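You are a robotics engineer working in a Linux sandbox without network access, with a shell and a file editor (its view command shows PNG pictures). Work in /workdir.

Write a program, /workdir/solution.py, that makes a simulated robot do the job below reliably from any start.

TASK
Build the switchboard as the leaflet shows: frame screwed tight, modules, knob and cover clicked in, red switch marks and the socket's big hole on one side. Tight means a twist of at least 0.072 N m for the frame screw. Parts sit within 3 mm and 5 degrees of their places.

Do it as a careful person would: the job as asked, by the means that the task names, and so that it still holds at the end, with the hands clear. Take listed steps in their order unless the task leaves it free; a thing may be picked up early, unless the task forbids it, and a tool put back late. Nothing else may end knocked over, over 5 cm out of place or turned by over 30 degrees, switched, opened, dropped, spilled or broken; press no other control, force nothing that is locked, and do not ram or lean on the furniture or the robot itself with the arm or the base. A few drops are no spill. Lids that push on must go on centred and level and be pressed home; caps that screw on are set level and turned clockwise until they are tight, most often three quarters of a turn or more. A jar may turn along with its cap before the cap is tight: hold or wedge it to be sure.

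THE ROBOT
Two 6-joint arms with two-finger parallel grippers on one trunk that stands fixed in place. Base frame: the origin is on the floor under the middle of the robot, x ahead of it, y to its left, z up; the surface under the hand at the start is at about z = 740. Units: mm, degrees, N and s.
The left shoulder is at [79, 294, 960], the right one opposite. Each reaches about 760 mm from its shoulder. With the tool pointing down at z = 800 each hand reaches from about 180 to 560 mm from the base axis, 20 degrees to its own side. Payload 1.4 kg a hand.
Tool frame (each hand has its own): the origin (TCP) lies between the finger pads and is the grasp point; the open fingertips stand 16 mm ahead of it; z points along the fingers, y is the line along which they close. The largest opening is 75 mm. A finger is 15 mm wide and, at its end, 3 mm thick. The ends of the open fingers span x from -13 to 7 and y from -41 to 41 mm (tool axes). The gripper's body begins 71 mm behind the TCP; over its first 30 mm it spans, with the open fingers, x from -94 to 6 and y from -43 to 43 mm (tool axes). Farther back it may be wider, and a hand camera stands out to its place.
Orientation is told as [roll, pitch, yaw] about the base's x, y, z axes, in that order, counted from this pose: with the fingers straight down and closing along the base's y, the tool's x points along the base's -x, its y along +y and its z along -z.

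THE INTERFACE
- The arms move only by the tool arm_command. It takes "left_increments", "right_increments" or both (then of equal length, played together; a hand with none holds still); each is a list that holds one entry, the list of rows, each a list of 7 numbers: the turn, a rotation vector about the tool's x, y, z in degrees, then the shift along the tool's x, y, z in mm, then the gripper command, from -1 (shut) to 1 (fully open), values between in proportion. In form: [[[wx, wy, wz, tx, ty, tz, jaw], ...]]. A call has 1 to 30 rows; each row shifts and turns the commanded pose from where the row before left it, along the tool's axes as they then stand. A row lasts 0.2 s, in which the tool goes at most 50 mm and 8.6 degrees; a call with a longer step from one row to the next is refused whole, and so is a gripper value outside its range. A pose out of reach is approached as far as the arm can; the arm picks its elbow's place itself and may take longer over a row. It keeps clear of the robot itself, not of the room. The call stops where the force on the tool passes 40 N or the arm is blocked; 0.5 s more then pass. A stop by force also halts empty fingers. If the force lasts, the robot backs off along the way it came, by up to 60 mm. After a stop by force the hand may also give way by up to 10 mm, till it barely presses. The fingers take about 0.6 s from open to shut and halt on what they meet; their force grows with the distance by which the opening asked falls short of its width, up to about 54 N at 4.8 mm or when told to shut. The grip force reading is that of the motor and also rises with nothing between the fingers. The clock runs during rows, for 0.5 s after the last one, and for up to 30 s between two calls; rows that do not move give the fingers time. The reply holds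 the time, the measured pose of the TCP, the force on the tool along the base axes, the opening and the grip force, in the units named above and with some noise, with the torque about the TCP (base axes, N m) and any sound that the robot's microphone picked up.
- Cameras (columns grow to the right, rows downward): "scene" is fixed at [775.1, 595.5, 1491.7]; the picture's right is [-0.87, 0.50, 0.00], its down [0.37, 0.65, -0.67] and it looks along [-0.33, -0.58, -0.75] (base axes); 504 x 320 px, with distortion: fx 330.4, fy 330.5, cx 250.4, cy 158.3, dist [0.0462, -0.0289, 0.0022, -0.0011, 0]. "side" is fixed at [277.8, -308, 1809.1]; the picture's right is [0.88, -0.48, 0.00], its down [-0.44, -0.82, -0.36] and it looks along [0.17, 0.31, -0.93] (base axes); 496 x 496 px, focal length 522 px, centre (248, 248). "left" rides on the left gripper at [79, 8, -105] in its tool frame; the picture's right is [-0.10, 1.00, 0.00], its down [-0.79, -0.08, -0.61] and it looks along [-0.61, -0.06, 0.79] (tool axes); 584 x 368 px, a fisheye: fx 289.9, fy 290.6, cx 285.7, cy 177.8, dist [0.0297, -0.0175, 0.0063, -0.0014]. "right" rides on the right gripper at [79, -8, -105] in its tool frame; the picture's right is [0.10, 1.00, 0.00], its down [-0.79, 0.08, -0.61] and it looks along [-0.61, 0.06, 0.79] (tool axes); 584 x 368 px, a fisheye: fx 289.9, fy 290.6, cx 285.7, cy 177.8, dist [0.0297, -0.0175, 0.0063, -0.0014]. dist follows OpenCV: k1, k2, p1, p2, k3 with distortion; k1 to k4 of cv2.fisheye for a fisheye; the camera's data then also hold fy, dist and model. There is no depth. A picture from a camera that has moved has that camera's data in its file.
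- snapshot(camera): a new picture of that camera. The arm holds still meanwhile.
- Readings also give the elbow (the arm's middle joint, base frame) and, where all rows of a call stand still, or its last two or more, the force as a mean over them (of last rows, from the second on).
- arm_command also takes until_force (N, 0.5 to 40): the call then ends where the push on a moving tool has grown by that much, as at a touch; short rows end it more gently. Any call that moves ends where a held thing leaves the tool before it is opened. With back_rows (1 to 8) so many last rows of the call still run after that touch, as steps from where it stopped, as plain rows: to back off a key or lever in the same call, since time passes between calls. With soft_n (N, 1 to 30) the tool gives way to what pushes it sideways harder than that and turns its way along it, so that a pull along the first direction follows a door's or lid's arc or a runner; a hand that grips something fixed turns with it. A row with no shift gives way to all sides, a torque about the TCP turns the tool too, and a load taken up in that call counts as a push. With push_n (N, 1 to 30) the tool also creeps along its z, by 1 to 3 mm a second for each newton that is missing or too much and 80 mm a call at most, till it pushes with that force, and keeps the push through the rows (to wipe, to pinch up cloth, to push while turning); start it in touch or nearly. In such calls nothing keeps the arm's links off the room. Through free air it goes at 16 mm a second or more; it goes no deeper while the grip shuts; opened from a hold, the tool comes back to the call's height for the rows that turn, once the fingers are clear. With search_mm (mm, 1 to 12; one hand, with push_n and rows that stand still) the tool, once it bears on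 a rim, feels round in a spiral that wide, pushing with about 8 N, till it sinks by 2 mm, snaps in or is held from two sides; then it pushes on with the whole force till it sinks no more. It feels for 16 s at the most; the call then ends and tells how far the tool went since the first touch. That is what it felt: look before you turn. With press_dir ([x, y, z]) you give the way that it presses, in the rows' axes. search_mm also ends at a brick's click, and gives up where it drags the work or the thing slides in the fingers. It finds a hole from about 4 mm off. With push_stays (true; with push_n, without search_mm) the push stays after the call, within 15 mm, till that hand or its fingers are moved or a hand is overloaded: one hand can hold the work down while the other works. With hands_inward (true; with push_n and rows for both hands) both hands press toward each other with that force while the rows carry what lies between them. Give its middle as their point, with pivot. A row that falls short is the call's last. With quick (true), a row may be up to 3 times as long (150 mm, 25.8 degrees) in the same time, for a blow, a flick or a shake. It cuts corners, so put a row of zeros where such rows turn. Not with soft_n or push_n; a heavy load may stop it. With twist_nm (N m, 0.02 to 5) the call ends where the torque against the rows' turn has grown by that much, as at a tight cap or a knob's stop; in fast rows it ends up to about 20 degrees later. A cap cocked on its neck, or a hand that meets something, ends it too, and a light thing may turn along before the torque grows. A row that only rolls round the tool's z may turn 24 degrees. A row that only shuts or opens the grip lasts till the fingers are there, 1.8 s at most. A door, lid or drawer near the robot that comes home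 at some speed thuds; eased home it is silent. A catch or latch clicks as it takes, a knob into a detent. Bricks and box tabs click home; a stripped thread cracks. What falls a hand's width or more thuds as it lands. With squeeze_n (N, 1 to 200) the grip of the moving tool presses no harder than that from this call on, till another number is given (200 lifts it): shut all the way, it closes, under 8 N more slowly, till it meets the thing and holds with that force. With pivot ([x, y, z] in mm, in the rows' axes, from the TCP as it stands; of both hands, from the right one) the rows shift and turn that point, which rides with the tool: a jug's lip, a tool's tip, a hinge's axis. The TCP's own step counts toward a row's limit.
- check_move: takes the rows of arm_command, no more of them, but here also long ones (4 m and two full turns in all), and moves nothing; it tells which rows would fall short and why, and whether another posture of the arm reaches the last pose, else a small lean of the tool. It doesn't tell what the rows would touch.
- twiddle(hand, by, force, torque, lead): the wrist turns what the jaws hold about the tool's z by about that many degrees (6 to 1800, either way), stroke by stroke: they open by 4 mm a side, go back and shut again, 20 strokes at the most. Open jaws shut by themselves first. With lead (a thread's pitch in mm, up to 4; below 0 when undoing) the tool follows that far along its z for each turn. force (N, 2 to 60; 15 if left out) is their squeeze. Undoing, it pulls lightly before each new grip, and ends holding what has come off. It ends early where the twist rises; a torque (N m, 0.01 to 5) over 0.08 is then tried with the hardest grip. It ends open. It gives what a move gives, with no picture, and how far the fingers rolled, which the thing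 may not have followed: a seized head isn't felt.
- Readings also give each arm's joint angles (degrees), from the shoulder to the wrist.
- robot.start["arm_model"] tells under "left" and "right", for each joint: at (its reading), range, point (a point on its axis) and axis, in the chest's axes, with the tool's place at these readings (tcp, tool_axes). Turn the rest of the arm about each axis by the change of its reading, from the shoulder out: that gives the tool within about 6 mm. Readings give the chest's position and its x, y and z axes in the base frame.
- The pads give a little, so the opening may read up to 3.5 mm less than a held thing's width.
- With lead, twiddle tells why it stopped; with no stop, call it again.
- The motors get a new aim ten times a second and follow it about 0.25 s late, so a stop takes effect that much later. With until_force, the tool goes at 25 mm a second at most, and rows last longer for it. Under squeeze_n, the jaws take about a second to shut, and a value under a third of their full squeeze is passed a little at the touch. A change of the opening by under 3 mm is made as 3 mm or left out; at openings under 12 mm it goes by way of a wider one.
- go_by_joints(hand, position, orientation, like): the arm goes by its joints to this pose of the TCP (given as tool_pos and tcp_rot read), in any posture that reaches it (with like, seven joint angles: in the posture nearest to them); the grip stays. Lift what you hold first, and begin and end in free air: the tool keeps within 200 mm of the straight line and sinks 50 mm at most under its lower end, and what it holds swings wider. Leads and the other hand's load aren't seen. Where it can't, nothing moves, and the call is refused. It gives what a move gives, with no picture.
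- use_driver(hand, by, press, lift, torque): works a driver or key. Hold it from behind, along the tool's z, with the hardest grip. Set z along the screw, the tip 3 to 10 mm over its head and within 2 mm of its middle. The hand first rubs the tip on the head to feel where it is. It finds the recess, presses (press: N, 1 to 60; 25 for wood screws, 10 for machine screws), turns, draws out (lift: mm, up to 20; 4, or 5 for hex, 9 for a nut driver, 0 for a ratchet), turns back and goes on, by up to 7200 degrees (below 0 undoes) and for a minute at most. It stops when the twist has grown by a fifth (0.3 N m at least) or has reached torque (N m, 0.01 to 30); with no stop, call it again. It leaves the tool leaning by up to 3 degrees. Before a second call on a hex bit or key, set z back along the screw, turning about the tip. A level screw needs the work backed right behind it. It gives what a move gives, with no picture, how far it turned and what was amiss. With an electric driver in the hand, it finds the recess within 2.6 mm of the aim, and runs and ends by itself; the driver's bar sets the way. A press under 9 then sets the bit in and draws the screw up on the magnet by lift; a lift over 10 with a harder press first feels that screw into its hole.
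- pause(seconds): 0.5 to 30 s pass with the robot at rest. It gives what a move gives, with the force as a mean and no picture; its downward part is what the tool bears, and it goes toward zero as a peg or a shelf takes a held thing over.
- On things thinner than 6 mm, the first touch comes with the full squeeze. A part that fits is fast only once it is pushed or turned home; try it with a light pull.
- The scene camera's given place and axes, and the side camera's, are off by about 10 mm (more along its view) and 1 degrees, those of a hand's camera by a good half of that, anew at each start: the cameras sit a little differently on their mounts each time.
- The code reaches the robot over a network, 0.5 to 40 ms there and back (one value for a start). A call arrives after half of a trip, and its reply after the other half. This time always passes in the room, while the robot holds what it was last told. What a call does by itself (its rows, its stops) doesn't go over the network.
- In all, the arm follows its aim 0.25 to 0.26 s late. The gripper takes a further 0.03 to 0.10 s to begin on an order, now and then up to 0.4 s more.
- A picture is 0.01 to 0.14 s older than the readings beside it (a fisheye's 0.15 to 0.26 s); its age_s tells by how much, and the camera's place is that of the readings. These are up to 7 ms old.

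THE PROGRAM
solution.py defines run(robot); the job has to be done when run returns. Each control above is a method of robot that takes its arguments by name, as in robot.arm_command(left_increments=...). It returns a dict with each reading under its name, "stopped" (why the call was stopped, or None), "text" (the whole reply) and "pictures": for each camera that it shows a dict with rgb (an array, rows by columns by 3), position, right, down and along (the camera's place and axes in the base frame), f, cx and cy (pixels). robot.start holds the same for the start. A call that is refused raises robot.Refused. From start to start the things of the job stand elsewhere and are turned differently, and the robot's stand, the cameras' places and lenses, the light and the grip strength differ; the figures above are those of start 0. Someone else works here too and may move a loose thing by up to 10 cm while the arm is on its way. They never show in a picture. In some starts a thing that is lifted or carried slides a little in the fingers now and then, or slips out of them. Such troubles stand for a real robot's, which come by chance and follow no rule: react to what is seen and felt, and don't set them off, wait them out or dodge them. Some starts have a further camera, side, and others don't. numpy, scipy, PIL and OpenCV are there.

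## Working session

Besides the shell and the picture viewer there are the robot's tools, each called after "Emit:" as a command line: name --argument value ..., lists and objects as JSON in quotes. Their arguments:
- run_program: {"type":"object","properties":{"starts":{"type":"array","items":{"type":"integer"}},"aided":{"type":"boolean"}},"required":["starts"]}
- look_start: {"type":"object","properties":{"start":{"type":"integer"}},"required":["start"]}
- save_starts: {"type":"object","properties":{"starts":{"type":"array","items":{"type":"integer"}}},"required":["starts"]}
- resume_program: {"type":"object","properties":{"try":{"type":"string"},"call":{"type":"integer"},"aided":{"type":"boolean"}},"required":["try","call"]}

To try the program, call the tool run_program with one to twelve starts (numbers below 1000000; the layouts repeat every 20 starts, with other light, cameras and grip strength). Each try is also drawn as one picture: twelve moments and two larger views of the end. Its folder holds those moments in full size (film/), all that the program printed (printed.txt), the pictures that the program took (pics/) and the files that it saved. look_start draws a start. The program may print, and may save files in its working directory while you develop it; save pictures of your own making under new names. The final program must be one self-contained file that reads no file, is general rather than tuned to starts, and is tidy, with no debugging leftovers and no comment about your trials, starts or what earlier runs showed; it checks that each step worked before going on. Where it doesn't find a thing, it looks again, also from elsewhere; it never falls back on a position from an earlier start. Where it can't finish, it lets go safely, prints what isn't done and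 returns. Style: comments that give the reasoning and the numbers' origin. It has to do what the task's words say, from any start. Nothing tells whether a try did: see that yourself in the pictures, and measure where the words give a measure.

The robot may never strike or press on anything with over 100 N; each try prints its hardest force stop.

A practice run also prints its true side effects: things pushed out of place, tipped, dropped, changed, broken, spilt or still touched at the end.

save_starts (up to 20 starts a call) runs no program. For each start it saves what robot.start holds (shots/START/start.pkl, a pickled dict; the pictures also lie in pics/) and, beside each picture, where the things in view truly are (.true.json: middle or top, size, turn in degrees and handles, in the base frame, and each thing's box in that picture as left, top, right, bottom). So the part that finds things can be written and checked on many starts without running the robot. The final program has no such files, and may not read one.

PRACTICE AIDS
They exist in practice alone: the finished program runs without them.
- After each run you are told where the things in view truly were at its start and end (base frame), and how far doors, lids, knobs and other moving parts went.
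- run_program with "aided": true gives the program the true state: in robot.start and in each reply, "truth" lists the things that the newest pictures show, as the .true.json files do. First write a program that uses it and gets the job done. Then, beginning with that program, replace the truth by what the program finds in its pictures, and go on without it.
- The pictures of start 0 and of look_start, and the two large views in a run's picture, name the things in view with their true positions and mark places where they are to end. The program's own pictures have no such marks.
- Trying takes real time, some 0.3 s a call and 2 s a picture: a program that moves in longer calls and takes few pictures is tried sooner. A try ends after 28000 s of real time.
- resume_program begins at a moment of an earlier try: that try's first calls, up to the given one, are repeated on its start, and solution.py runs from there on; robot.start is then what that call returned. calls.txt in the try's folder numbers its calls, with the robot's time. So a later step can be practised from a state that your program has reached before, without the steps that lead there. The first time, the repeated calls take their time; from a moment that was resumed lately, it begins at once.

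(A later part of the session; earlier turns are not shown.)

```bash
cd /workdir && cat src/60_job.py
```

```text
# ----------------------------------------------------------------------------
# The job
# ----------------------------------------------------------------------------

SMALL_THINGS = {'fuse': 1, 'indicator': 1, 'switch': 4, 'bell': 1, 'dimmer': 1, 'socket': 1,
                'knob': 1, 'block': 1}
LONG_THINGS = {'frame': 1, 'cover': 1}
CLEAR = BOARD_TOP + 72  # what travels at this height passes over the finished switchboard
LEANS = range(0, 50, 5)
HELD = spread(1.5, 1.5, 1.5, 2, 2, 2)  # how a thing shifts as the fingers let go
GRIPPED = spread(0.4, 0.2, 0.4, 0.7, 3, 0.5)
TOUCH = 10.0  # mm of lead: about 3 N more than friction takes
PRESSES = (16, 27, 33, 38)
TRIES = 5
STROKES = 18
LAYOUT = [('fuse', 125), ('indicator', 100), ('switch', 75), ('switch', 50), ('switch', 25),
          ('switch', 0), ('bell', -25), ('dimmer', -62.5), ('socket', -112.5)]


def grasp(x, y, z, lean, yaw=0.0):
    """The tool's pose on a thing, with the middle between the fingertips at that point."""
    axes = hand_axes(lean, yaw)
    return pose(np.array([x, y, z]) - axes @ FINGER_TIP, axes)


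def lowest(arm, tool):
    """The height of the lowest point of the fingers and of what they hold."""
    points = [FINGER_TIP]
    if arm.held is not None:
        shape = arm.held.shape
        points += list(apply(arm.held.grip, list(product(*zip(shape.least, shape.most)))))
    return apply(tool, points)[:, 2].min()


class Job:
    def __init__(self, robot):
        self.robot = robot
        self.left, self.right = self.arms = Arm(robot, 'left'), Arm(robot, 'right')
        self.scene = Scene(self.arms)
        self.built = []

    def one(self, kind):
        return self.scene.of_kind(kind)[0]

    # -- getting about

    def park(self, arm):
        self.travel(arm, pose((300, arm.side * 330, 930), hand_axes(0)), alone=False)
        arm.parked = True

    def travel(self, arm, goal, alone=True):
        """Rise, go across, and come down on goal."""
        for other in self.arms:
            if alone and other is not arm and not other.parked:
                self.park(other)
        arm.parked = False
        start = arm.pose
        rise, fall = (max(0.0, CLEAR - lowest(arm, tool)) for tool in (start, goal))
        way = [raised(start, rise)] * int(rise > 3) + [raised(goal, fall)] * int(fall > 3) + [goal]
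        for _ in range(3):
            while way and not arm.move(way[0])['stopped']:
                way.pop(0)
        if way:
            raise Trouble(f'the {arm.name} arm was stopped: {arm.reply["stopped"]}')

    def stand_over(self, arm, x, y, z):
        """Bring the tool there, as upright as the arm's reach allows."""
        lean = next((lean for lean in LEANS
                     if arm.joints_for(pose((x + 15, y, z), hand_axes(lean))) is not None), 45)
        self.travel(arm, pose((x, y, z), hand_axes(lean)))
        arm.rest()

    def survey(self):
        """Look over the board with both hands, and find the things and the cameras' errors."""
        pictures = []
        for arm in self.right, self.left:
            first = Picture(self.robot.start['pictures'][arm.name])
            first.width, own = arm.width, []
            # Different openings show the fingers against different things, and hide others.
            for x, y, z, width in ((440, 80, 920, 75), (450, 170, 910, 40), (460, 280, 910, 75),
                                   (560, 280, 855, 10)):
                arm.open_to(width)
                self.stand_over(arm, x, arm.side * y, z)
                own.append(arm.picture())
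                if len(own) <= 2:
                    arm.mount = fit_mount([first] + own, arm.given_mount)
                picture = own[-1]
                picture.pose, picture.mount = arm.pose @ arm.mount, arm.mount
                if self.scene.things:
                    self.scene.look(arm, picture)
                else:
                    self.scene.search_case(arm, picture)
                if self.scene.things:
                    self.scene.search([picture], SMALL_THINGS)
                    pictures.append(self.scene.look(arm, picture))
        self.scene.search(pictures, LONG_THINGS)
        block = self.one('block').pose
        for side in SIDES:
            self.scene.put(Thing('screw', upright(*apply(block, (0, 20 * side, 0)))),
                           spread(1.5, 1.5, 0.5, 1, 1, 0.1))

    # -- picking and placing

    def choose(self, arms, grips, *places):
        """The first grip, and an arm, with which a thing is reached at all these places."""
        for grip in grips:
            for arm in arms:
                tools = [place @ grip for place in places]
                tools += [raised(tool, CLEAR + 15 - BOARD_TOP) for tool in tools[:1]]
                tools += [raised(tool, 45) for tool in tools[1:-1]]
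                if all(arm.joints_for(pose((12, 0, 0)) @ tool) is not None for tool in tools):
                    return arm, grip
        raise Trouble('no arm reaches both the part and its place')

    def close_in(self, arm, goal, heights):
        """Come down on a goal, which is asked for anew after a look from each height."""
        self.travel(arm, raised(goal(), heights[0] + 8))
        for height in heights:
            arm.nudge(raised(goal(), height))
            arm.rest()
            self.scene.look(arm)

    def creep(self, arm, goal, heights):
        """Come down through these heights over goal; a touch on the way ends it."""
        for height in heights:
            if arm.nudge(raised(goal, height))['stopped'] or arm.lead > TOUCH:
                return False
        return True

    def pick(self, arm, thing, grip, opening, width):
        arm.open_to(opening)
        self.close_in(arm, lambda: thing.pose @ grip, (45, 20))
        if thing.quality < SEEN:
            raise Trouble(f'the {thing.kind} is not where it was')
        self.creep(arm, thing.pose @ grip, (12, 6, 3, 1, 0))
        before = arm.pose
        arm.grip(0, squeeze_n=200)
        if not width - 4.5 < arm.width < width + 2:
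            raise Trouble(f'the fingers closed to {arm.width} mm on the {thing.kind}')
        # The pads centre the thing between them and turn it square to their faces.
        off = between(grip, inverse(thing.pose) @ before)
        thing.grip = inverse(moved(grip, off * [1, 0, 1, 0, 1, 0]))
        thing.grip_covariance = GRIPPED
        arm.held = thing
        arm.move(raised(arm.pose, 25), pace=8)
        arm.rest()
        self.scene.look(arm)

    def release(self, arm, opening):
        thing, arm.held = arm.held, None
        thing.pose, thing.grip = arm.pose @ thing.grip, None
        self.scene.put(thing, HELD)
        arm.send([raised(arm.aim, max(0.0, arm.lead - 1))])
        arm.grip(opening)

    def jostled(self):
        """The case has a millimetre of play between its rails."""
        self.scene.loosen([self.one('case'), *self.built], spread(0.7, 0.7, 0, 0, 0, 0.2))

    def withdraw(self, arm, height=25):
        arm.move(raised(arm.pose, height), pace=8)
        arm.rest()
        self.jostled()
        self.scene.look(arm)

    def feel_around(self, arm, point):
        """Slide the held thing over a rim under a light push, in a spiral out and back.
        The tool trails its aim by some millimetres, so it circles less widely than that."""
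        middle = arm.pushing(raised(arm.aim, arm.lead - 3), (0, 0, -1.5), point)
        t = np.linspace(0, 1, 60)
        radius, phase = 4.5 * np.sin(np.pi * t) ** 0.7, 2 * np.pi * 7.5 * t
        arm.send([pose((x, y, 0)) @ middle
                  for x, y in zip(radius * np.cos(phase), radius * np.sin(phase))])

    def insert(self, arm, rim, depth):
        """Lower the held thing until its foot is about that deep under rim()."""
        thing = arm.held

        def goal():
            return rim() @ inverse(thing.grip)

        def height():
            return between(rim(), arm.pose @ thing.grip)[2]

        self.close_in(arm, goal, (24, 12))
        for _ in range(TRIES):
            self.creep(arm, goal(), (7, 4.5, 3, 1.5, 0, -1.5, -3, -4.5))
            if height() > -3:
                arm.send([raised(arm.aim, max(0.0, arm.lead - 3))])
                arm.nudge(pose((0, 0, height())) @ goal())
                self.feel_around(arm, thing.grip[:3, 3])
                self.creep(arm, goal(), (-4.5, -4.5))
            if height() < -3:
                self.creep(arm, goal(), np.arange(-depth, -5, 2.0)[::-1])
                return
            arm.move(raised(goal(), 16), pace=8)
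            arm.nudge(raised(goal(), 11))
            arm.rest()
            self.jostled()
            self.scene.look(arm)
        raise Trouble(f'the {thing.kind} does not go in')

    def bear_down(self, arm, point, forces):
        """Push straight down at that point of the tool, harder and harder until something
        snaps, and ease off again.  Returns whether it snapped."""
        start, snapped = raised(arm.aim, max(0.0, arm.lead - 3)), False
        for force in forces:
            aims = arm.line(arm.aim, arm.pushing(start, (0, 0, -force), point), 8)
            reply = arm.send(aims + aims[-1:] * 2)
            snapped = 'snap' in reply['text']
            if reply['stopped']:
                return snapped
            if snapped:
                break
        sunk = min(0.0, arm.reading[2, 3] + 0.3 * force - start[2, 3])
        arm.send(arm.line(arm.aim, raised(start, sunk), 16))
        return snapped

    def press(self, where, arms):
        """Press there with shut fingers."""
        arm, tip = self.choose(arms, [grasp(0, 0, 0, lean) for lean in LEANS], where())
        arm.open_to(0)
        self.close_in(arm, lambda: where() @ tip, (12,))
        self.creep(arm, where() @ tip, (6, 3, 1, -1))
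        snapped = self.bear_down(arm, FINGER_TIP, PRESSES)
        self.withdraw(arm)
        return snapped

    # -- the leaflet's steps

    def seat_frame(self):
        frame, case = self.one('frame'), self.one('case')
        flip = 180 * (abs(between(case.pose, frame.pose)[5]) > 90)

        def place():
            return case.pose @ upright(0, 0, BOSS_TOP, flip)

        # The fingers go into the slots beside the middle one and close on its two ribs.
        arm, grip = self.choose(self.arms[::-1], [
            grasp(-3 * np.cos(np.radians(yaw)), 0, 0.5, lean, yaw) for lean in LEANS for yaw in (0, 180)],
            frame.pose, place())
        self.pick(arm, frame, grip, 42, 27.4)
        self.close_in(arm, lambda: place() @ inverse(frame.grip), (30, 18))
        self.creep(arm, place() @ inverse(frame.grip), (15, 13, 11, 10, 9, 8, 7, 6, 5, 4, 3, 2, 1, 0))
        self.scene.look(arm)
        self.release(arm, 38)
        self.built.append(frame)
        self.withdraw(arm, 35)

    def hole(self, side):
        """The mouth of a screw hole, turned as the base frame is."""
        mouth = self.one('frame').pose @ pose((0, side * HOLE_Y, FRAME_HEIGHT))
        return mouth @ upright(0, 0, 0, -yaw_of(mouth))

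    def loose(self, kind):
        return [thing for thing in self.scene.of_kind(kind) if thing not in self.built]

    def set_screw(self, side):
        screw = max(self.loose('screw'), key=lambda thing: thing.pose[1, 3])
        arm, grip = self.choose(self.arms[::-1], [grasp(-1.5, 0, 14.5, lean) for lean in LEANS],
                                screw.pose, self.hole(side))
        self.pick(arm, screw, grip, 22, 9)
        self.insert(arm, lambda: self.hole(side), 10)
        self.release(arm, 22)
        screw.pose = raised(self.hole(side), -13)
        self.scene.put(screw, spread(0.5, 0.5, 2, 1, 1, 0.1))
        self.built.append(screw)
        self.withdraw(arm)

    def tighten(self, side):
        screw = min(self.scene.of_kind('screw'),
                    key=lambda thing: norm((thing.pose - self.hole(side))[:3, 3]))
        arm = self.left if self.hole(side)[1, 3] > 0 else self.right

        def tool(yaw, z):
            return self.hole(side) @ upright(0, 0, 0, yaw) @ grasp(-2, 0, z, lean)

        def arc(start, end, z):
            return [tool(yaw, z) for yaw in np.linspace(start, end, int(abs(end - start) / 7.8) + 2)[1:]]

        away = self.hole(side)[:3, 3] - arm.chain.points[0]
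        bearing = np.degrees(np.arctan2(away[1], away[0]))
        first, last = bearing + 105, bearing - 105
        for lean in LEANS:
            if all(arm.joints_for(pose(away * [0.02, 0.02, 0]) @ goal) is not None
                   for goal in arc(first, last, 25)):
                break
        arm.open_to(22)
        self.close_in(arm, lambda: tool(last, 0), (25,))
        for start, end in (last, bearing), (bearing, first):
            arm.sweep(arc(start, end, 25))
            arm.rest()
            self.scene.look(arm)
        self.creep(arm, tool(first, 0.7), (12, 6, 3))
        for _ in range(STROKES):
            self.creep(arm, tool(first, 0.7), (1, 0, 0))
            arm.grip(0, squeeze_n=200)
            firm = arm.sweep(arc(first, last, 0.4), twist_nm=0.09)['stopped']
            arm.grip(22)
            arm.sweep(arc(bearing + (yaw_of(arm.pose @ inverse(tool(0, 0))) - bearing + 180) % 360 - 180, first, 3))
            arm.rest()
            self.jostled()
            self.scene.loosen([screw], spread(0.1, 0.1, 0.7, 0.1, 0.1, 0.1))
            self.scene.look(arm)
            gap = between(self.hole(side), screw.pose)[2] + SCREW_SHANK
            if firm and gap < 1.5:
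                break
        self.creep(arm, tool(first, 0.7), (1, 0, 0))
        arm.grip(0, squeeze_n=200)
        arm.sweep(arc(first, first - 70, 0.4), twist_nm=0.13)
        arm.grip(22)
        self.withdraw(arm)

    def fit_module(self, kind, y):
        frame = self.one('frame')
        thing = min(self.loose(kind), key=lambda thing: norm((thing.pose - frame.pose)[:3, 3]))
        flip = 0 if kind in ('switch', 'socket') else 180 * (abs(between(frame.pose, thing.pose)[5]) > 90)

        def rim():
            return frame.pose @ upright(0, y, FRAME_HEIGHT, flip)

        arm, grip = self.choose(self.arms, [
            grasp(-2 * np.cos(np.radians(yaw)), 0, 22.5, lean, yaw) for lean in LEANS for yaw in (0, 180)],
            thing.pose, rim())
        width = 2 * thing.shape.most[1]
        self.pick(arm, thing, grip, width + 18, width)
        self.insert(arm, rim, 6)
        self.bear_down(arm, thing.grip[:3, 3], (12,))
        self.release(arm, width + 10)
        thing.pose = raised(rim(), -12)
        self.scene.put(thing, spread(0.4, 0.4, 2, 1, 3, 0.5))
        self.built.append(thing)
        self.withdraw(arm)
        spot = (-7, 0, CAP_TOP) if kind == 'dimmer' else (0, 0, thing.shape.most[2])
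        where = upright(*apply(thing.pose, spot))
        thing.pose = raised(thing.pose, -4)
        self.scene.put(thing, spread(0.4, 0.4, 4, 1, 3, 0.5))
        return self.press(lambda: where, [arm])

    def fit_knob(self):
        knob, dimmer = self.one('knob'), self.one('dimmer')
        yaw = yaw_of(knob.pose)

        def rim():
            return upright(*apply(dimmer.pose, (0, 0, 40.5)), yaw)

        arm, grip = self.choose(self.arms[::-1], [grasp(-2, 0, 3.5, lean, -yaw) for lean in LEANS],
                                knob.pose, rim())
        self.pick(arm, knob, grip, 46, 28)
        self.insert(arm, rim, 6)
        snapped = self.bear_down(arm, knob.grip[:3, 3], PRESSES)
        self.release(arm, 40)
        self.built.append(knob)
        self.withdraw(arm)
        return snapped
```

```bash
cd /workdir && cat src/30_pictures.py
```

```text
# ----------------------------------------------------------------------------
# Pictures, and fitting shapes to their edges
# ----------------------------------------------------------------------------

def sample(image, pixels):
    """The image between its pixels."""
    flat = pixels.reshape(-1, 2).astype(np.float32)
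    height, width = image.shape[:2]
    x, y = np.clip(flat[:, 0], 0, width - 1.001), np.clip(flat[:, 1], 0, height - 1.001)
    i, j = x.astype(int), y.astype(int)
    a, b = (x - i)[:, None], (y - j)[:, None]
    image = image.reshape(height, width, -1)
    values = ((image[j, i] * (1 - a) + image[j, i + 1] * a) * (1 - b)
              + (image[j + 1, i] * (1 - a) + image[j + 1, i + 1] * a) * b)
    return values.reshape(pixels.shape[:-1] + image.shape[2:])


class Picture:
    """One picture with its lens.  pose is the camera's: x right, y down, z along the view."""

    def __init__(self, data):
        self.rgb = data['rgb']
        self.size = np.array(self.rgb.shape[1::-1])
        self.focus = np.array([data['f'], data.get('fy', data['f'])])
        self.centre = np.array([data['cx'], data['cy']])
        self.fisheye = data.get('model') == 'fisheye'
        self.dist = np.array(data.get('dist', np.zeros(5)), float)
        axes = Rotation.from_matrix(np.c_[data['right'], data['down'], data['along']])
        self.pose = pose(data['position'], axes.as_matrix())
        self.mount = None  # a hand camera's pose in its tool frame
        self.width = None  # and the opening of that hand
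        smooth = cv2.GaussianBlur(self.rgb.astype(np.float32), (0, 0), 0.6)
        self.image = smooth @ OPPONENTS.T
        self.soft = cv2.GaussianBlur(self.image, (0, 0), 1.3)
        steps = self.image[::2, 2::2] - self.image[::2, :-2:2]
        self.grain = 0.5 * float(np.median(np.linalg.norm(steps, axis=2)))

    def project(self, points, camera=None):
        camera = self.pose if camera is None else camera
        x, y, z = np.moveaxis((points - camera[:3, 3]) @ camera[:3, :3], -1, 0)
        k = self.dist
        if self.fisheye:
            radius = np.hypot(x, y) + 1e-9
            angle = np.arctan2(radius, z)
            gain = angle * np.polyval([*k[3::-1], 1], np.minimum(angle ** 2, 2.0)) / radius
            flat = x * gain, y * gain
        else:
            x, y = x / np.maximum(z, 1e-3), y / np.maximum(z, 1e-3)
            square = np.minimum(x * x + y * y, 1.5)
            gain = np.polyval([k[4], k[1], k[0], 1], square)
            flat = (x * gain + 2 * k[2] * x * y + k[3] * (square + 2 * x * x),
                    y * gain + 2 * k[3] * x * y + k[2] * (square + 2 * y * y))
        return np.stack(flat, -1) * self.focus + self.centre

    def rays(self, pixels):
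        flat = (pixels - self.centre) / self.focus
        if self.fisheye:
            radius = np.linalg.norm(flat, axis=1) + 1e-12
            angle = radius
            for _ in range(4):
                angle = radius / np.polyval([*self.dist[3::-1], 1], angle ** 2)
            rays = np.c_[flat * (np.sin(angle) / radius)[:, None], np.cos(angle)]
        else:
            if len(flat):
                flat = cv2.undistortPoints(flat[:, None], np.eye(3), self.dist)[:, 0]
            rays = np.c_[flat, np.ones(len(flat))]
            rays /= np.linalg.norm(rays, axis=1)[:, None]
        return rays @ self.pose[:3, :3].T

    def shows(self, pixels):
        """Which pixels lie in the picture; a fisheye's corners are black."""
        inside = ((pixels > 4) & (pixels < self.size - 5)).all(-1)
        if self.fisheye:
            inside &= np.linalg.norm((pixels - self.centre) / self.focus, axis=-1) < 1.02
        return inside

    def hand_distance(self, rays):
        if self.mount is None:
            return np.full(len(rays), np.inf)
        return hand_hit(self.pose @ inverse(self.mount), self.width, self.pose[:3, 3], rays)

    def cast(self, rays, things):
        """What each ray meets: distance, material and kind of face; -1 is the own hand."""
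        distance = self.hand_distance(rays)
        material = np.where(np.isfinite(distance), -1, MATERIALS.index('board'))
        face = np.full(len(rays), TOP)
        for thing in things:
            found = thing.hit(self.pose[:3, 3], rays)
            nearer = found[0] < distance
            for known, new in zip((distance, material, face), found):
                known[nearer] = new[nearer]
        return distance, material, face

    def slopes(self, pixels, normals, reach):
        """The colour's slope along each normal, every half pixel up to reach."""
        steps = np.arange(-reach - 1, reach + 1.25, 0.5)
        line = pixels[:, None] + steps[:, None] * normals[:, None]
        beside = (normals[:, ::-1] * [1, -1])[:, None]
        colour = sum(sample(self.image, line + k * beside) for k in (-1, 0, 1)) / 3
        return steps[1:-1], colour[:, 2:] - colour[:, :-2]


def peaks(steps, values, keep=4):
    """Places and heights of the highest maxima in each row, by a parabola through three."""
    a, b, c = values[:, :-2], values[:, 1:-1], values[:, 2:]
    heights = np.where((b > a) & (b >= c) & (b > 0), b, 0)
    places = steps[1:-1] + 0.25 * (a - c) / np.minimum(a - 2 * b + c, -1e-6)
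    best = np.argsort(-heights, 1)[:, :keep]
    heights = np.take_along_axis(heights, best, 1)
    return np.where(heights > 0, np.take_along_axis(places, best, 1), 0), heights


def nearest_peak(offsets, strengths, sigma):
    """A soft choice among each row's peaks: the likely offset, and its support."""
    weights = strengths * np.exp(-0.5 * (offsets / sigma) ** 2)
    support = weights.sum(1)
    return (weights * offsets).sum(1) / (support + 1e-12), support


class Outline:
    """The edge points of one thing that a picture should show, about gap pixels apart."""

    def __init__(self, picture, thing, scene, gap=2.5, most=450):
        self.picture, self.thing = picture, thing
        eye = picture.pose[:3, 3]
        points, tangents = thing.shape.edges(apply(inverse(thing.pose), eye))
        world = apply(thing.pose, points)
        pixels = picture.project(world)
        along = picture.project(apply(thing.pose, points + 0.1 * tangents)) - pixels
        scale = np.linalg.norm(along, axis=1) / 0.1 + 1e-9
        walked = np.cumsum(np.minimum(1, scale * thing.shape.pitch / gap))
        use = np.flatnonzero(picture.shows(pixels) & (np.diff(np.floor(walked), prepend=0) > 0))
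        distance = np.linalg.norm(world[use] - eye, axis=1)
        rays = (world[use] - eye) / distance[:, None]
        use = use[picture.cast(rays, scene)[0] > distance - 0.4]
        if len(use) > most:
            use = use[np.linspace(0, len(use) - 1, most).astype(int)]
        pixels, normals = pixels[use], along[use, ::-1] * [10, -10] / scale[use, None]

        # What lies on either side tells whether the edge shows and which way the colour steps.
        beside = pixels + np.array([0.9, -0.9, 2.6, -2.6])[:, None, None] * normals
        _, material, face = picture.cast(picture.rays(beside.reshape(-1, 2)), scene)
        material, face = material.reshape(4, -1), face.reshape(4, -1)
        colour = shaded(material, face)
        step = (colour[0] - colour[1]) @ OPPONENTS.T
        foot = (material[0] != material[1]) & (face[:2] != TOP).any(0)
        step[foot, 0] *= 0.3  # shadows gather at the foot of a side
        size = np.linalg.norm(step, axis=1) + 1e-9
        signed = (size > 15) & (material[:2] != STEEL).all(0)
        # A bevelled edge, or one of unknown sense, would be taken for a close neighbour.
        alone = ((material[:2] == material[2:]) & (face[:2] == face[2:])).all(0)
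        differs = (material[0] != material[1]) | (face[0] != face[1])
        keep = (material[:2] >= 0).all(0) & np.where(alone, differs, signed & (material[:2] != BEVELLED).any(0))
        self.points, self.pixels, self.normals = points[use][keep], pixels[keep], normals[keep]
        self.signed, self.step = signed[keep], (step / size[:, None])[keep]
        self.places = self.strengths = None

    def search(self, reach):
        """Collect the picture's edges within reach pixels of each point."""
        steps, slope = self.picture.slopes(self.pixels, self.normals, reach)
        slope = np.where(self.signed[:, None], np.einsum('ntc,nc->nt', slope, self.step),
                         np.linalg.norm(slope, axis=2))
        self.places, heights = peaks(steps, slope)
        heights = np.maximum(heights - self.picture.grain, 0)
        self.strengths = heights / (heights + 4)
        return self

    def match(self, sigma):
        now = self.picture.project(apply(self.thing.pose, self.points))
        shift = ((now - self.pixels) * self.normals).sum(1)
        return nearest_peak(self.places - shift[:, None], self.strengths, sigma)

    def matched(self):
        """Which points lie on an edge of the picture."""
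        return self.match(0.7)[1] > 0.2

    def gains(self, frame):
        """How far each point crosses its edge for a step of the thing along frame's axes."""
        world = apply(self.thing.pose, self.points)
        pixels = self.picture.project(world)
        rates = np.stack([((self.picture.project(world + 0.01 * axis) - pixels)
                           * self.normals).sum(1) / 0.01 for axis in frame[:3, :3].T], 1)
        return np.c_[rates, np.radians(np.cross(apply(inverse(frame), world), rates))]

    def gains_of(self, mover):
        """The same for a step of the thing itself or of the camera."""
        if mover is self.picture:
            return -self.gains(mover.pose)
        return self.gains(mover.pose) if mover is self.thing else np.zeros((len(self.points), 6))


def rough_fit(outlines, mover, covariance, count=2400):
    """Move a thing or a camera to the best of many poses drawn from its covariance.
    Returns how well the colours step across the edges then, from -1 to 1."""
    reach, total = 60, sum(outline.signed.sum() for outline in outlines)
    if total < 8:
        return 0.0
    gains, colour = [], []
    for outline in outlines:
        few = np.flatnonzero(outline.signed)[::1 + total // 300]
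        line = (outline.pixels[few, None]
                + np.arange(-reach, reach + 1)[:, None] * outline.normals[few, None])
        gains.append(outline.gains_of(mover)[few])
        colour.append(np.einsum('ntc,nc->nt', sample(outline.picture.soft, line), outline.step[few]))
    gains, colour = np.vstack(gains), np.vstack(colour)
    merit = np.pad(np.tanh((colour[:, 4:] - colour[:, :-4]) / 35), ((0, 0), (2, 2)))
    random = np.random.default_rng(0)
    root = np.linalg.cholesky(covariance)
    tries = random.standard_normal((count, 6))
    for scatter in (0.35, 0.2, 0.12, 0.07, 0.04, 0):
        at = np.clip(np.rint(tries @ (gains @ root).T) + reach, 0, 2 * reach).astype(int)
        score = merit[np.arange(len(gains)), at].mean(1) - 0.003 * (tries ** 2).sum(1)
        best = tries[np.argsort(-score)[:count // 30]]
        tries = np.repeat(best, 30, 0) + scatter * random.standard_normal((count, 6))
        tries[::30] = best
    mover.pose = moved(mover.pose, root @ best[0])
    return score.max()


def fine_fit(outlines, movers, priors, covariance, sigmas):
    """Gauss-Newton on the movers' poses, with a shrinking tolerance; returns their covariance."""
    stiffness = np.linalg.inv(covariance)
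    for sigma in sigmas:
        normal = stiffness.copy()
        pull = -stiffness @ np.concatenate([between(p, m.pose) for p, m in zip(priors, movers)])
        for outline in outlines:
            offsets, support = outline.match(sigma)
            weights = support / (support + 0.15) / max(0.8, 0.7 * sigma) ** 2
            # Points along an edge share their errors: many count for no more than sixty.
            weights *= 60 / (60 + len(weights))
            gains = np.hstack([outline.gains_of(mover) for mover in movers])
            normal += gains.T @ (gains * weights[:, None])
            pull += gains.T @ (weights * offsets)
        for mover, step in zip(movers, np.linalg.solve(normal, pull).reshape(-1, 6)):
            mover.pose = moved(mover.pose, step)
    return np.linalg.inv(normal)


def fit_mount(pictures, nominal):
    """Find a hand camera's true place from the fingers' outlines in its pictures."""
    corners = list(zip(FINGER_OUTLINE, FINGER_OUTLINE[1:], (20, 4, 2, 14, 20)))
    points = np.vstack([np.linspace(a, b, count + 2)[1:-1] for a, b, count in corners])
    tangents = np.vstack([np.tile((b - a) / norm(b - a), (count, 1)) for a, b, count in corners])
    sides = np.repeat(SIDES, len(points))[:, None]
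    mirror = np.c_[np.ones_like(sides), sides, np.ones_like(sides)]

    def outline(picture, mount):
        places = np.tile(points + [0, picture.width / 2, 0], (2, 1)) * mirror
        pixels = picture.project(places, mount)
        along = picture.project(places + 0.1 * np.tile(tangents, (2, 1)) * mirror, mount) - pixels
        outward = along[:, ::-1] * [1, -1] * sides / np.linalg.norm(along, axis=1)[:, None]
        return places, pixels, outward

    # The mount is off by some millimetres, more along the view, and by half a degree.
    # The fingers are darker than most else.
    across, along = np.arange(-15, 15.1, 1.5), np.arange(-28, 28.1, 2)
    shifts = np.stack(np.meshgrid(across, across, along), -1).reshape(-1, 3) @ nominal[:3, :3].T
    score = np.zeros(len(shifts))
    for picture in pictures:
        places, _, outward = outline(picture, nominal)
        pixels = picture.project(places[::2] - shifts[:, None], nominal)
        outside, inside = (sample(picture.soft[..., :1], pixels + side * outward[::2])
                           for side in (2, -2))
        score += np.tanh((outside - inside)[..., 0] / 20).mean(1)
    mount = pose(shifts[score.argmax()]) @ nominal
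    stiffness = np.linalg.inv(spread(4, 4, 8, 0.45, 0.45, 0.45))
    for sigma in (3, 2, 2, 1.5, 1, 1, 0.7, 0.7):
        normal, pull = stiffness.copy(), -stiffness @ between(nominal, mount)
        for picture in pictures:
            places, pixels, outward = outline(picture, mount)
            steps, slope = picture.slopes(pixels, outward, 7)
            offsets, heights = peaks(steps, slope[..., 0])
            offsets, support = nearest_peak(offsets, heights / (heights + 8), sigma)
            weights = support / (support + 0.1) / 0.6 ** 2
            gains = np.stack([((picture.project(places, moved(mount, 0.01 * step)) - pixels)
                               * outward).sum(1) / 0.01 for step in np.eye(6)], 1)
            normal += gains.T @ (gains * weights[:, None])
            pull += gains.T @ (weights * offsets)
        mount = moved(mount, np.linalg.solve(normal, pull))
    return mount
```

```bash
cd /workdir && cat src/50_scene.py
```

```text
# ----------------------------------------------------------------------------
# What is known of the scene
# ----------------------------------------------------------------------------

# The table is at about 740 and the board is 8 mm thick.  An error here is harmless: it is
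# taken up by the arms' feet, as all poses are measured against the things on the board.
BOARD_TOP = 748.0
AREA = (250, 800, -600, 600)  # x and y range in which the arms could get at anything
# For each kind: its material, the height of its broad top face, the height of the foot over
# the board, and the turns and the shifts along y after which most of its edges still fit.
Looks = namedtuple('Looks', 'material top foot turns shifts', defaults=(0, (0,), (0,)))
LOOKS = {
    'case': Looks('teal', 39),
    'cover': Looks('teal', 9, 10, (0,), (0, -28, 28)),
    'frame': Looks('dark', FRAME_HEIGHT, 10, (0, 180), (0, -25, 25)),
    'bell': Looks('yellow', CAP_TOP),
    'indicator': Looks('red', CAP_TOP),
    'socket': Looks('white', CAP_TOP, 0, (0, 90, 180, 270)),
    'switch': Looks('white', CAP_TOP, 0, (0, 180)),
    'dimmer': Looks('grey', CAP_TOP, 0, (0, 90)),
    'knob': Looks('white', 14.3),
    'block': Looks('wood', 7.4),
    'fuse': Looks('dark', CAP_TOP),
}
STANDING = spread(4, 4, 0.2, 0.2, 0.2, 4)  # a thing just found, flat on the board
# The share of a thing's edges that a picture shows.  Chance gives about 0.2, a thing of a
# like shape up to 0.55.
SEEN, SURELY_SEEN = 0.45, 0.65
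LIKE = 0.5  # the least correlation with its expected colours


class Thing:
    def __init__(self, kind, where):
        self.kind, self.shape, self.pose = kind, SHAPES[kind], where
        self.quality = 0.0  # of its fit in the last picture
        self.grip = self.grip_covariance = None  # while held: its pose in the tool frame

    def hit(self, eye, rays):
        return self.shape.hit(apply(inverse(self.pose), eye), rays @ self.pose[:3, :3])

    def covers(self, points, margin=0.0):
        """Which points lie over or under the thing."""
        flat = apply(inverse(self.pose), points)[..., :2]
        return (np.abs(flat) < self.shape.most[:2] + margin).all(-1)


def log_colour(rgb):
    """Opponent colours of the logarithm: their differences stay the same in a shadow."""
    return np.log(np.asarray(rgb, np.float32) + 12) @ OPPONENTS.T


def likeness(pictures, thing, scene):
    """The correlation between the pictures and the colours expected on and round the thing."""
    corners = np.array(list(product(*zip(thing.shape.least - 3, thing.shape.most + 3))))
    sums = np.zeros(3)
    for picture in pictures:
        box = picture.project(apply(thing.pose, corners))
        low, high = np.clip([box.min(0), box.max(0)], 0, picture.size)
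        gap = max(1.0, np.sqrt(np.prod(high - low) / 5000))
        pixels = np.stack(np.meshgrid(*map(np.arange, low, high, (gap, gap))), -1).reshape(-1, 2)
        pixels = pixels[picture.shows(pixels)]
        rays = picture.rays(pixels)
        distance, material, face = picture.cast(rays, scene)
        own = thing.hit(picture.pose[:3, 3], rays)[0]
        use = np.isinf(distance) | (own <= distance)
        if (use & np.isfinite(own)).sum() >= 20:
            expected = log_colour(shaded(material[use], face[use]))
            seen = log_colour(sample(picture.rgb, pixels[use]))
            expected, seen = expected - expected.mean(0), seen - seen.mean(0)
            sums += gap ** 2 * np.array([(expected * seen).sum(), norm(expected) ** 2, norm(seen) ** 2])
    return float(sums[0] / np.sqrt(sums[1] * sums[2] + 1e-9))


class Plan:
    """A picture laid out as a map at any height, to search it for outlines."""

    CELL = 2.0

    def __init__(self, picture):
        self.picture, self.maps = picture, {}
        x, y = np.meshgrid(np.arange(*AREA[:2], self.CELL), np.arange(*AREA[2:], self.CELL),
                           indexing='ij')
        self.grid = np.stack([x, y, 0 * x], -1)
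        width, height = picture.size
        coarse = np.stack(np.meshgrid(np.arange(0, width, 4.0), np.arange(0, height, 4.0)), -1)
        hand = np.isfinite(picture.hand_distance(picture.rays(coarse.reshape(-1, 2))))
        self.hand = hand.reshape(coarse.shape[:2]).astype(np.float32)
        self.colour = log_colour(cv2.GaussianBlur(picture.rgb, (0, 0), 0.7))

    def at(self, z):
        """The map at that height; what the picture does not show is NaN."""
        if z not in self.maps:
            pixels = self.picture.project(self.grid + [0, 0, z])
            colour = sample(self.colour, pixels).astype(np.float32)
            colour[~self.picture.shows(pixels) | (sample(self.hand, pixels / 4)[..., 0] > 0.2)] = np.nan
            self.maps[z] = colour
        return self.maps[z]

    def candidates(self, kind, others, count):
        """Merit and pose of places where the colour steps all round as from board to thing."""
        looks, half = LOOKS[kind], SHAPES[kind].most[:2]
        foot = BOARD_TOP + looks.foot
        top, ground = self.at(foot + looks.top), self.at(foot)
        step = log_colour(COLOURS[looks.material]) - log_colour(COLOURS['board'])
        if len(SHAPES[kind].low):
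            t = np.linspace(-0.8, 0.8, 5)[:, None]
            normals = np.repeat([(1, 0), (-1, 0), (0, 1), (0, -1)], len(t), 0)
            rim = (normals + np.tile(t, (4, 1)) * np.abs(normals[:, ::-1])) * half
            yaws = np.arange(-90, 90, min(10, np.degrees(4 / half.max())))
        else:
            t = np.linspace(0, 2 * np.pi, 20, endpoint=False)
            normals = np.c_[np.cos(t), np.sin(t)]
            rim, yaws = normals * half, [0]

        # Until the camera is known, the map's scale may be off by some percent.
        depth = np.maximum(4, 0.07 * np.abs((rim * normals).sum(1)))[:, None]

        def agreement(seen):
            along = seen @ step / norm(step) ** 2
            across = np.linalg.norm(seen - along[..., None] * step, axis=-1) / norm(step)
            return np.clip(2 * along, -0.5, 1) * np.exp(-(across / (0.35 + 0.5 * np.abs(along))) ** 2)

        def merit(cells, yaw):
            rotation = turn((0, 0, yaw))[:2, :2]
            inner, outer = (
                np.rint((rim + side * depth * normals) @ rotation.T / self.CELL).astype(int)
                for side in SIDES)
            inner, outer = (tuple(np.clip(cells[:, None] + offsets, 0, np.array(top.shape[:2]) - 1).T)
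                            for offsets in (inner, outer))
            # Toward the camera the thing's side shows, and the board begins at its foot.
            toward = self.picture.pose[:2, 3] - self.grid[inner][..., :2]
            facing = (toward * (normals @ rotation.T)[:, None]).sum(-1) > 0
            good = agreement(top[inner] - np.where(facing[..., None], ground[outer], top[outer]))
            return np.where(np.isnan(good), 0.3, good).mean(0)

        # Only places that have more of the thing's colour than their surroundings are tried.
        size = half.min() / self.CELL
        shown = np.isfinite(top[..., :1]).astype(np.float32)
        around = cv2.blur(np.nan_to_num(top), (61, 61)) / (cv2.blur(shown, (61, 61))[..., None] + 1e-6)
        tint = np.nan_to_num(np.maximum(agreement(top - around), 0))
        tint = cv2.GaussianBlur(tint, (0, 0), size if half.max() > 100 else size / 2)
        for other in others:
            tint[other.covers(self.grid + [0, 0, foot], 4)] = 0
        stride = 2 if half.max() > 100 else 1
        tint = tint[::stride, ::stride]
        cells = stride * np.argwhere(tint > max(0.1, np.sort(tint, None)[-5000]))
        scores = np.array([merit(cells, yaw) for yaw in yaws]).reshape(len(yaws), -1)
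        best, found = scores.max(0), []
        while len(found) < count and len(best) and best.max() > 0.35:
            k = best.argmax()
            near = np.linalg.norm(cells - cells[k], axis=1) * self.CELL < 1.5 * half.min()
            x, y, _ = self.grid[tuple(cells[near & (best > best[k] - 0.04)].T)].mean(0)
            found.append((best[k], upright(x, y, foot, yaws[scores[:, k].argmax()])))
            best[near] = 0
        return found


def fit_alone(pictures, thing, scene, covariance, prior=None):
    """Fit one thing with the cameras taken as known.  Returns its new covariance."""
    prior = thing.pose if prior is None else prior
    for reach, sigmas in ((5, (2.5, 1.8, 1.3)), (3, (1.0, 0.8, 0.7))):
        outlines = [Outline(picture, thing, scene).search(reach) for picture in pictures]
        posterior = fine_fit(outlines, [thing], [prior], covariance, sigmas)
    matched = np.concatenate([outline.matched() for outline in outlines])
    thing.quality = float(matched.mean()) if len(matched) >= 12 else 0.0
    return posterior


class Scene:
    """The things' poses and the arms' errors, as one Kalman filter fed by the hand cameras."""

    def __init__(self, arms):
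        self.arms, self.things = arms, []
        self.slots, self.covariance = {}, np.zeros((0, 0))
        for arm in arms:
            self.enter(arm, spread(*ERROR_SIGMAS))

    def enter(self, owner, covariance):
        """Start the bookkeeping on an arm or a thing, or start it afresh."""
        if owner not in self.slots:
            self.slots[owner] = len(self.covariance) + np.arange(len(covariance))
            self.covariance = np.pad(self.covariance, (0, len(covariance)))
        slot = self.slots[owner]
        self.covariance[slot] = self.covariance[:, slot] = 0
        self.covariance[np.ix_(slot, slot)] = covariance

    def put(self, thing, covariance):
        if thing not in self.things:
            self.things.append(thing)
        self.enter(thing, covariance)
        return thing

    def loosen(self, things, covariance):
        """Allow that these things have moved together, along the first one's axes."""
        gains = np.vstack([
            np.stack([between(t.pose, moved(things[0].pose, 0.01 * step)
                              @ inverse(things[0].pose) @ t.pose) for step in np.eye(6)], 1) / 0.01
            for t in things])
        slot = np.concatenate([self.slots[t] for t in things])
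        self.covariance[np.ix_(slot, slot)] += gains @ covariance @ gains.T

    def of_kind(self, kind):
        return [thing for thing in self.things if thing.kind == kind]

    def carry_along(self, arm, tool):
        if arm.held is not None:
            arm.held.pose = tool @ arm.held.grip

    def look(self, arm, picture=None):
        """Take a picture and correct the arm's error and the poses of all that it shows."""
        picture = picture or arm.picture()
        local, keep = self.slots[arm][LOCAL], arm.nearness(arm.reading)
        arm.error[LOCAL] *= keep
        arm.looked_at = arm.reading
        self.covariance[local] *= keep
        self.covariance[:, local] *= keep
        self.covariance[np.ix_(local, local)] += (1.05 - keep ** 2) * spread(*LOCAL_SIGMAS)
        for each in self.arms:
            self.carry_along(each, each.pose)
        camera_gains = arm.camera_gains()
        priors = {picture: arm.pose @ arm.mount, **{thing: thing.pose for thing in self.things}}

        def link(things):
            """The matrix that takes the filter's state to the camera's and these things' steps."""
            matrix = np.zeros((6 + 6 * len(things), len(self.covariance)))
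            matrix[:6, self.slots[arm]] = camera_gains
            for k, thing in enumerate(things, 1):
                matrix[6 * k:6 * k + 6, self.slots[thing]] = np.eye(6)
            covariance = matrix @ self.covariance @ matrix.T
            covariance[:6, :6] += spread(0.4, 0.4, 0.4, 0.15, 0.15, 0.15)  # the arm trembles
            return matrix, covariance

        def outlines(things, gap=2.5):
            self.carry_along(arm, picture.pose @ inverse(arm.mount))
            found = [Outline(picture, thing, self.things, gap) for thing in things]
            return [outline for outline in found if len(outline.points) >= 30 / gap]

        def blur(found, mover, covariance):
            """By how many pixels the edges may be off."""
            gains = np.vstack([outline.gains_of(mover) for outline in found])
            return np.sqrt(np.mean((gains @ covariance * gains).sum(1)))

        for thing in self.things:
            thing.quality = 0.0
        found = outlines([thing for thing in self.things if thing.grip is None], 5)
        if found:
            covariance = link([])[1]
            for scale in (1.0, 0.4, 0.15):
                if blur(found, picture, covariance * scale) > 1.8:
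                    rough_fit(found, picture, covariance * scale)
                    found = outlines([outline.thing for outline in found], 5)
        for outline in found:
            covariance = link([outline.thing])[1][6:, 6:]
            if blur([outline], outline.thing, covariance) > 2.5:
                rough_fit([outline], outline.thing, covariance, 900)
        for reach, sigmas, least in ((6, (3, 2, 1.5, 1), 0.3), (3, (1, 0.8, 0.7), SEEN), (0, (0.7,), 0)):
            if reach:
                found = [outline.search(reach) for outline in outlines([o.thing for o in found])]
            movers = [picture] + [outline.thing for outline in found]
            matrix, prior = link(movers[1:])
            posterior = fine_fit(found, movers, [priors[m] for m in movers], prior, sigmas)
            for outline in found:
                outline.thing.quality = float(outline.matched().mean())
            found = [outline for outline in found if outline.thing.quality >= least]

        # The fit stands for a measurement; pass it on to all that is correlated with it.
        gain = self.covariance @ matrix.T @ np.linalg.inv(prior)
        change = gain @ np.concatenate([between(priors[m], m.pose) for m in movers])
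        self.covariance -= gain @ (prior - posterior) @ gain.T
        self.covariance = (self.covariance + self.covariance.T) / 2
        for each in self.arms:
            each.error += change[self.slots[each]]
        for thing in self.things:
            thing.pose = moved(priors[thing], change[self.slots[thing]])

        tool = picture.pose @ inverse(arm.mount)
        self.carry_along(arm, tool)
        if arm.held is not None:
            held = arm.held
            prior = held.pose
            rough_fit([Outline(picture, held, self.things)], held, held.grip_covariance, 900)
            covariance = fit_alone([picture], held, self.things, held.grip_covariance, prior)
            if held.quality >= SEEN:
                held.grip, held.grip_covariance = inverse(tool) @ held.pose, covariance
            self.carry_along(arm, arm.pose)
        return picture

    def spot(self, pictures, wanted, rough=False):
        """Things in the pictures that are not yet in the scene, up to a count for each kind."""
        plans, found = [Plan(picture) for picture in pictures], []
        for kind, count in wanted.items():
            covariance = STANDING + spread(0, 0, 0.2 * LOOKS[kind].foot, 0, 0, 0)
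            if rough:  # the camera's own error shows as a raised or tilted thing
                covariance = spread(10, 10, 15, 3, 3, 3)
            guesses = [guess for plan in plans
                       for guess in plan.candidates(kind, self.things, count + 2)]
            tried = []
            for _, guess in sorted(guesses, key=lambda entry: -entry[0]):
                if len(tried) == count + 2 or any(norm((guess - t)[:3, 3]) < 12 for t in tried):
                    continue
                tried.append(guess)
                for yaw, shift in product(LOOKS[kind].turns, LOOKS[kind].shifts):
                    thing = Thing(kind, moved(guess, (0, shift, 0, 0, 0, yaw)))
                    scene = self.things + [thing]
                    outlines = [Outline(picture, thing, scene, 4) for picture in pictures]
                    if rough_fit(outlines, thing, covariance, 1500) > 0.1:
                        fit_alone(pictures, thing, scene, covariance)
                    if thing.quality >= SURELY_SEEN:
                        like = likeness(pictures, thing, scene)
                        found += [(thing.quality + like, thing)] * (like >= LIKE)
        spotted = []
        for _, thing in sorted(found, key=lambda entry: -entry[0]):
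            if (sum(other.kind == thing.kind for other in spotted) < wanted[thing.kind]
                    and not any(other.covers(thing.pose[:3, 3]) or thing.covers(other.pose[:3, 3])
                                for other in spotted)):
                spotted.append(thing)
        return spotted

    def missing(self, wanted):
        counts = {kind: count - len(self.of_kind(kind)) for kind, count in wanted.items()}
        return {kind: count for kind, count in counts.items() if count > 0}

    def search(self, pictures, wanted):
        """Add those of the wanted things, a count for each kind, that the pictures show."""
        for thing in self.spot(pictures, self.missing(wanted)) if self.missing(wanted) else ():
            self.put(thing, spread(3, 3, 0.2 + 0.15 * LOOKS[thing.kind].foot, 0.2, 0.2, 2))

    def search_case(self, arm, picture):
        """The case comes first, as the cameras are located by it.  It lies between rails."""
        for case in self.spot([picture], {'case': 1}, rough=True):
            flat = upright(*case.pose[:2, 3], BOARD_TOP, yaw_of(case.pose))
            picture.pose, case.pose = flat @ inverse(case.pose) @ picture.pose, flat
            self.put(case, spread(0.1, 0.1, 0.1, 0.02, 0.02, 0.02))
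            self.put(Thing('rails', flat), spread(1, 1, 0.1, 0.1, 0.1, 0.3))
            self.loosen(self.things, spread(20, 20, 0, 0, 0, 4))
            self.look(arm, picture)
```

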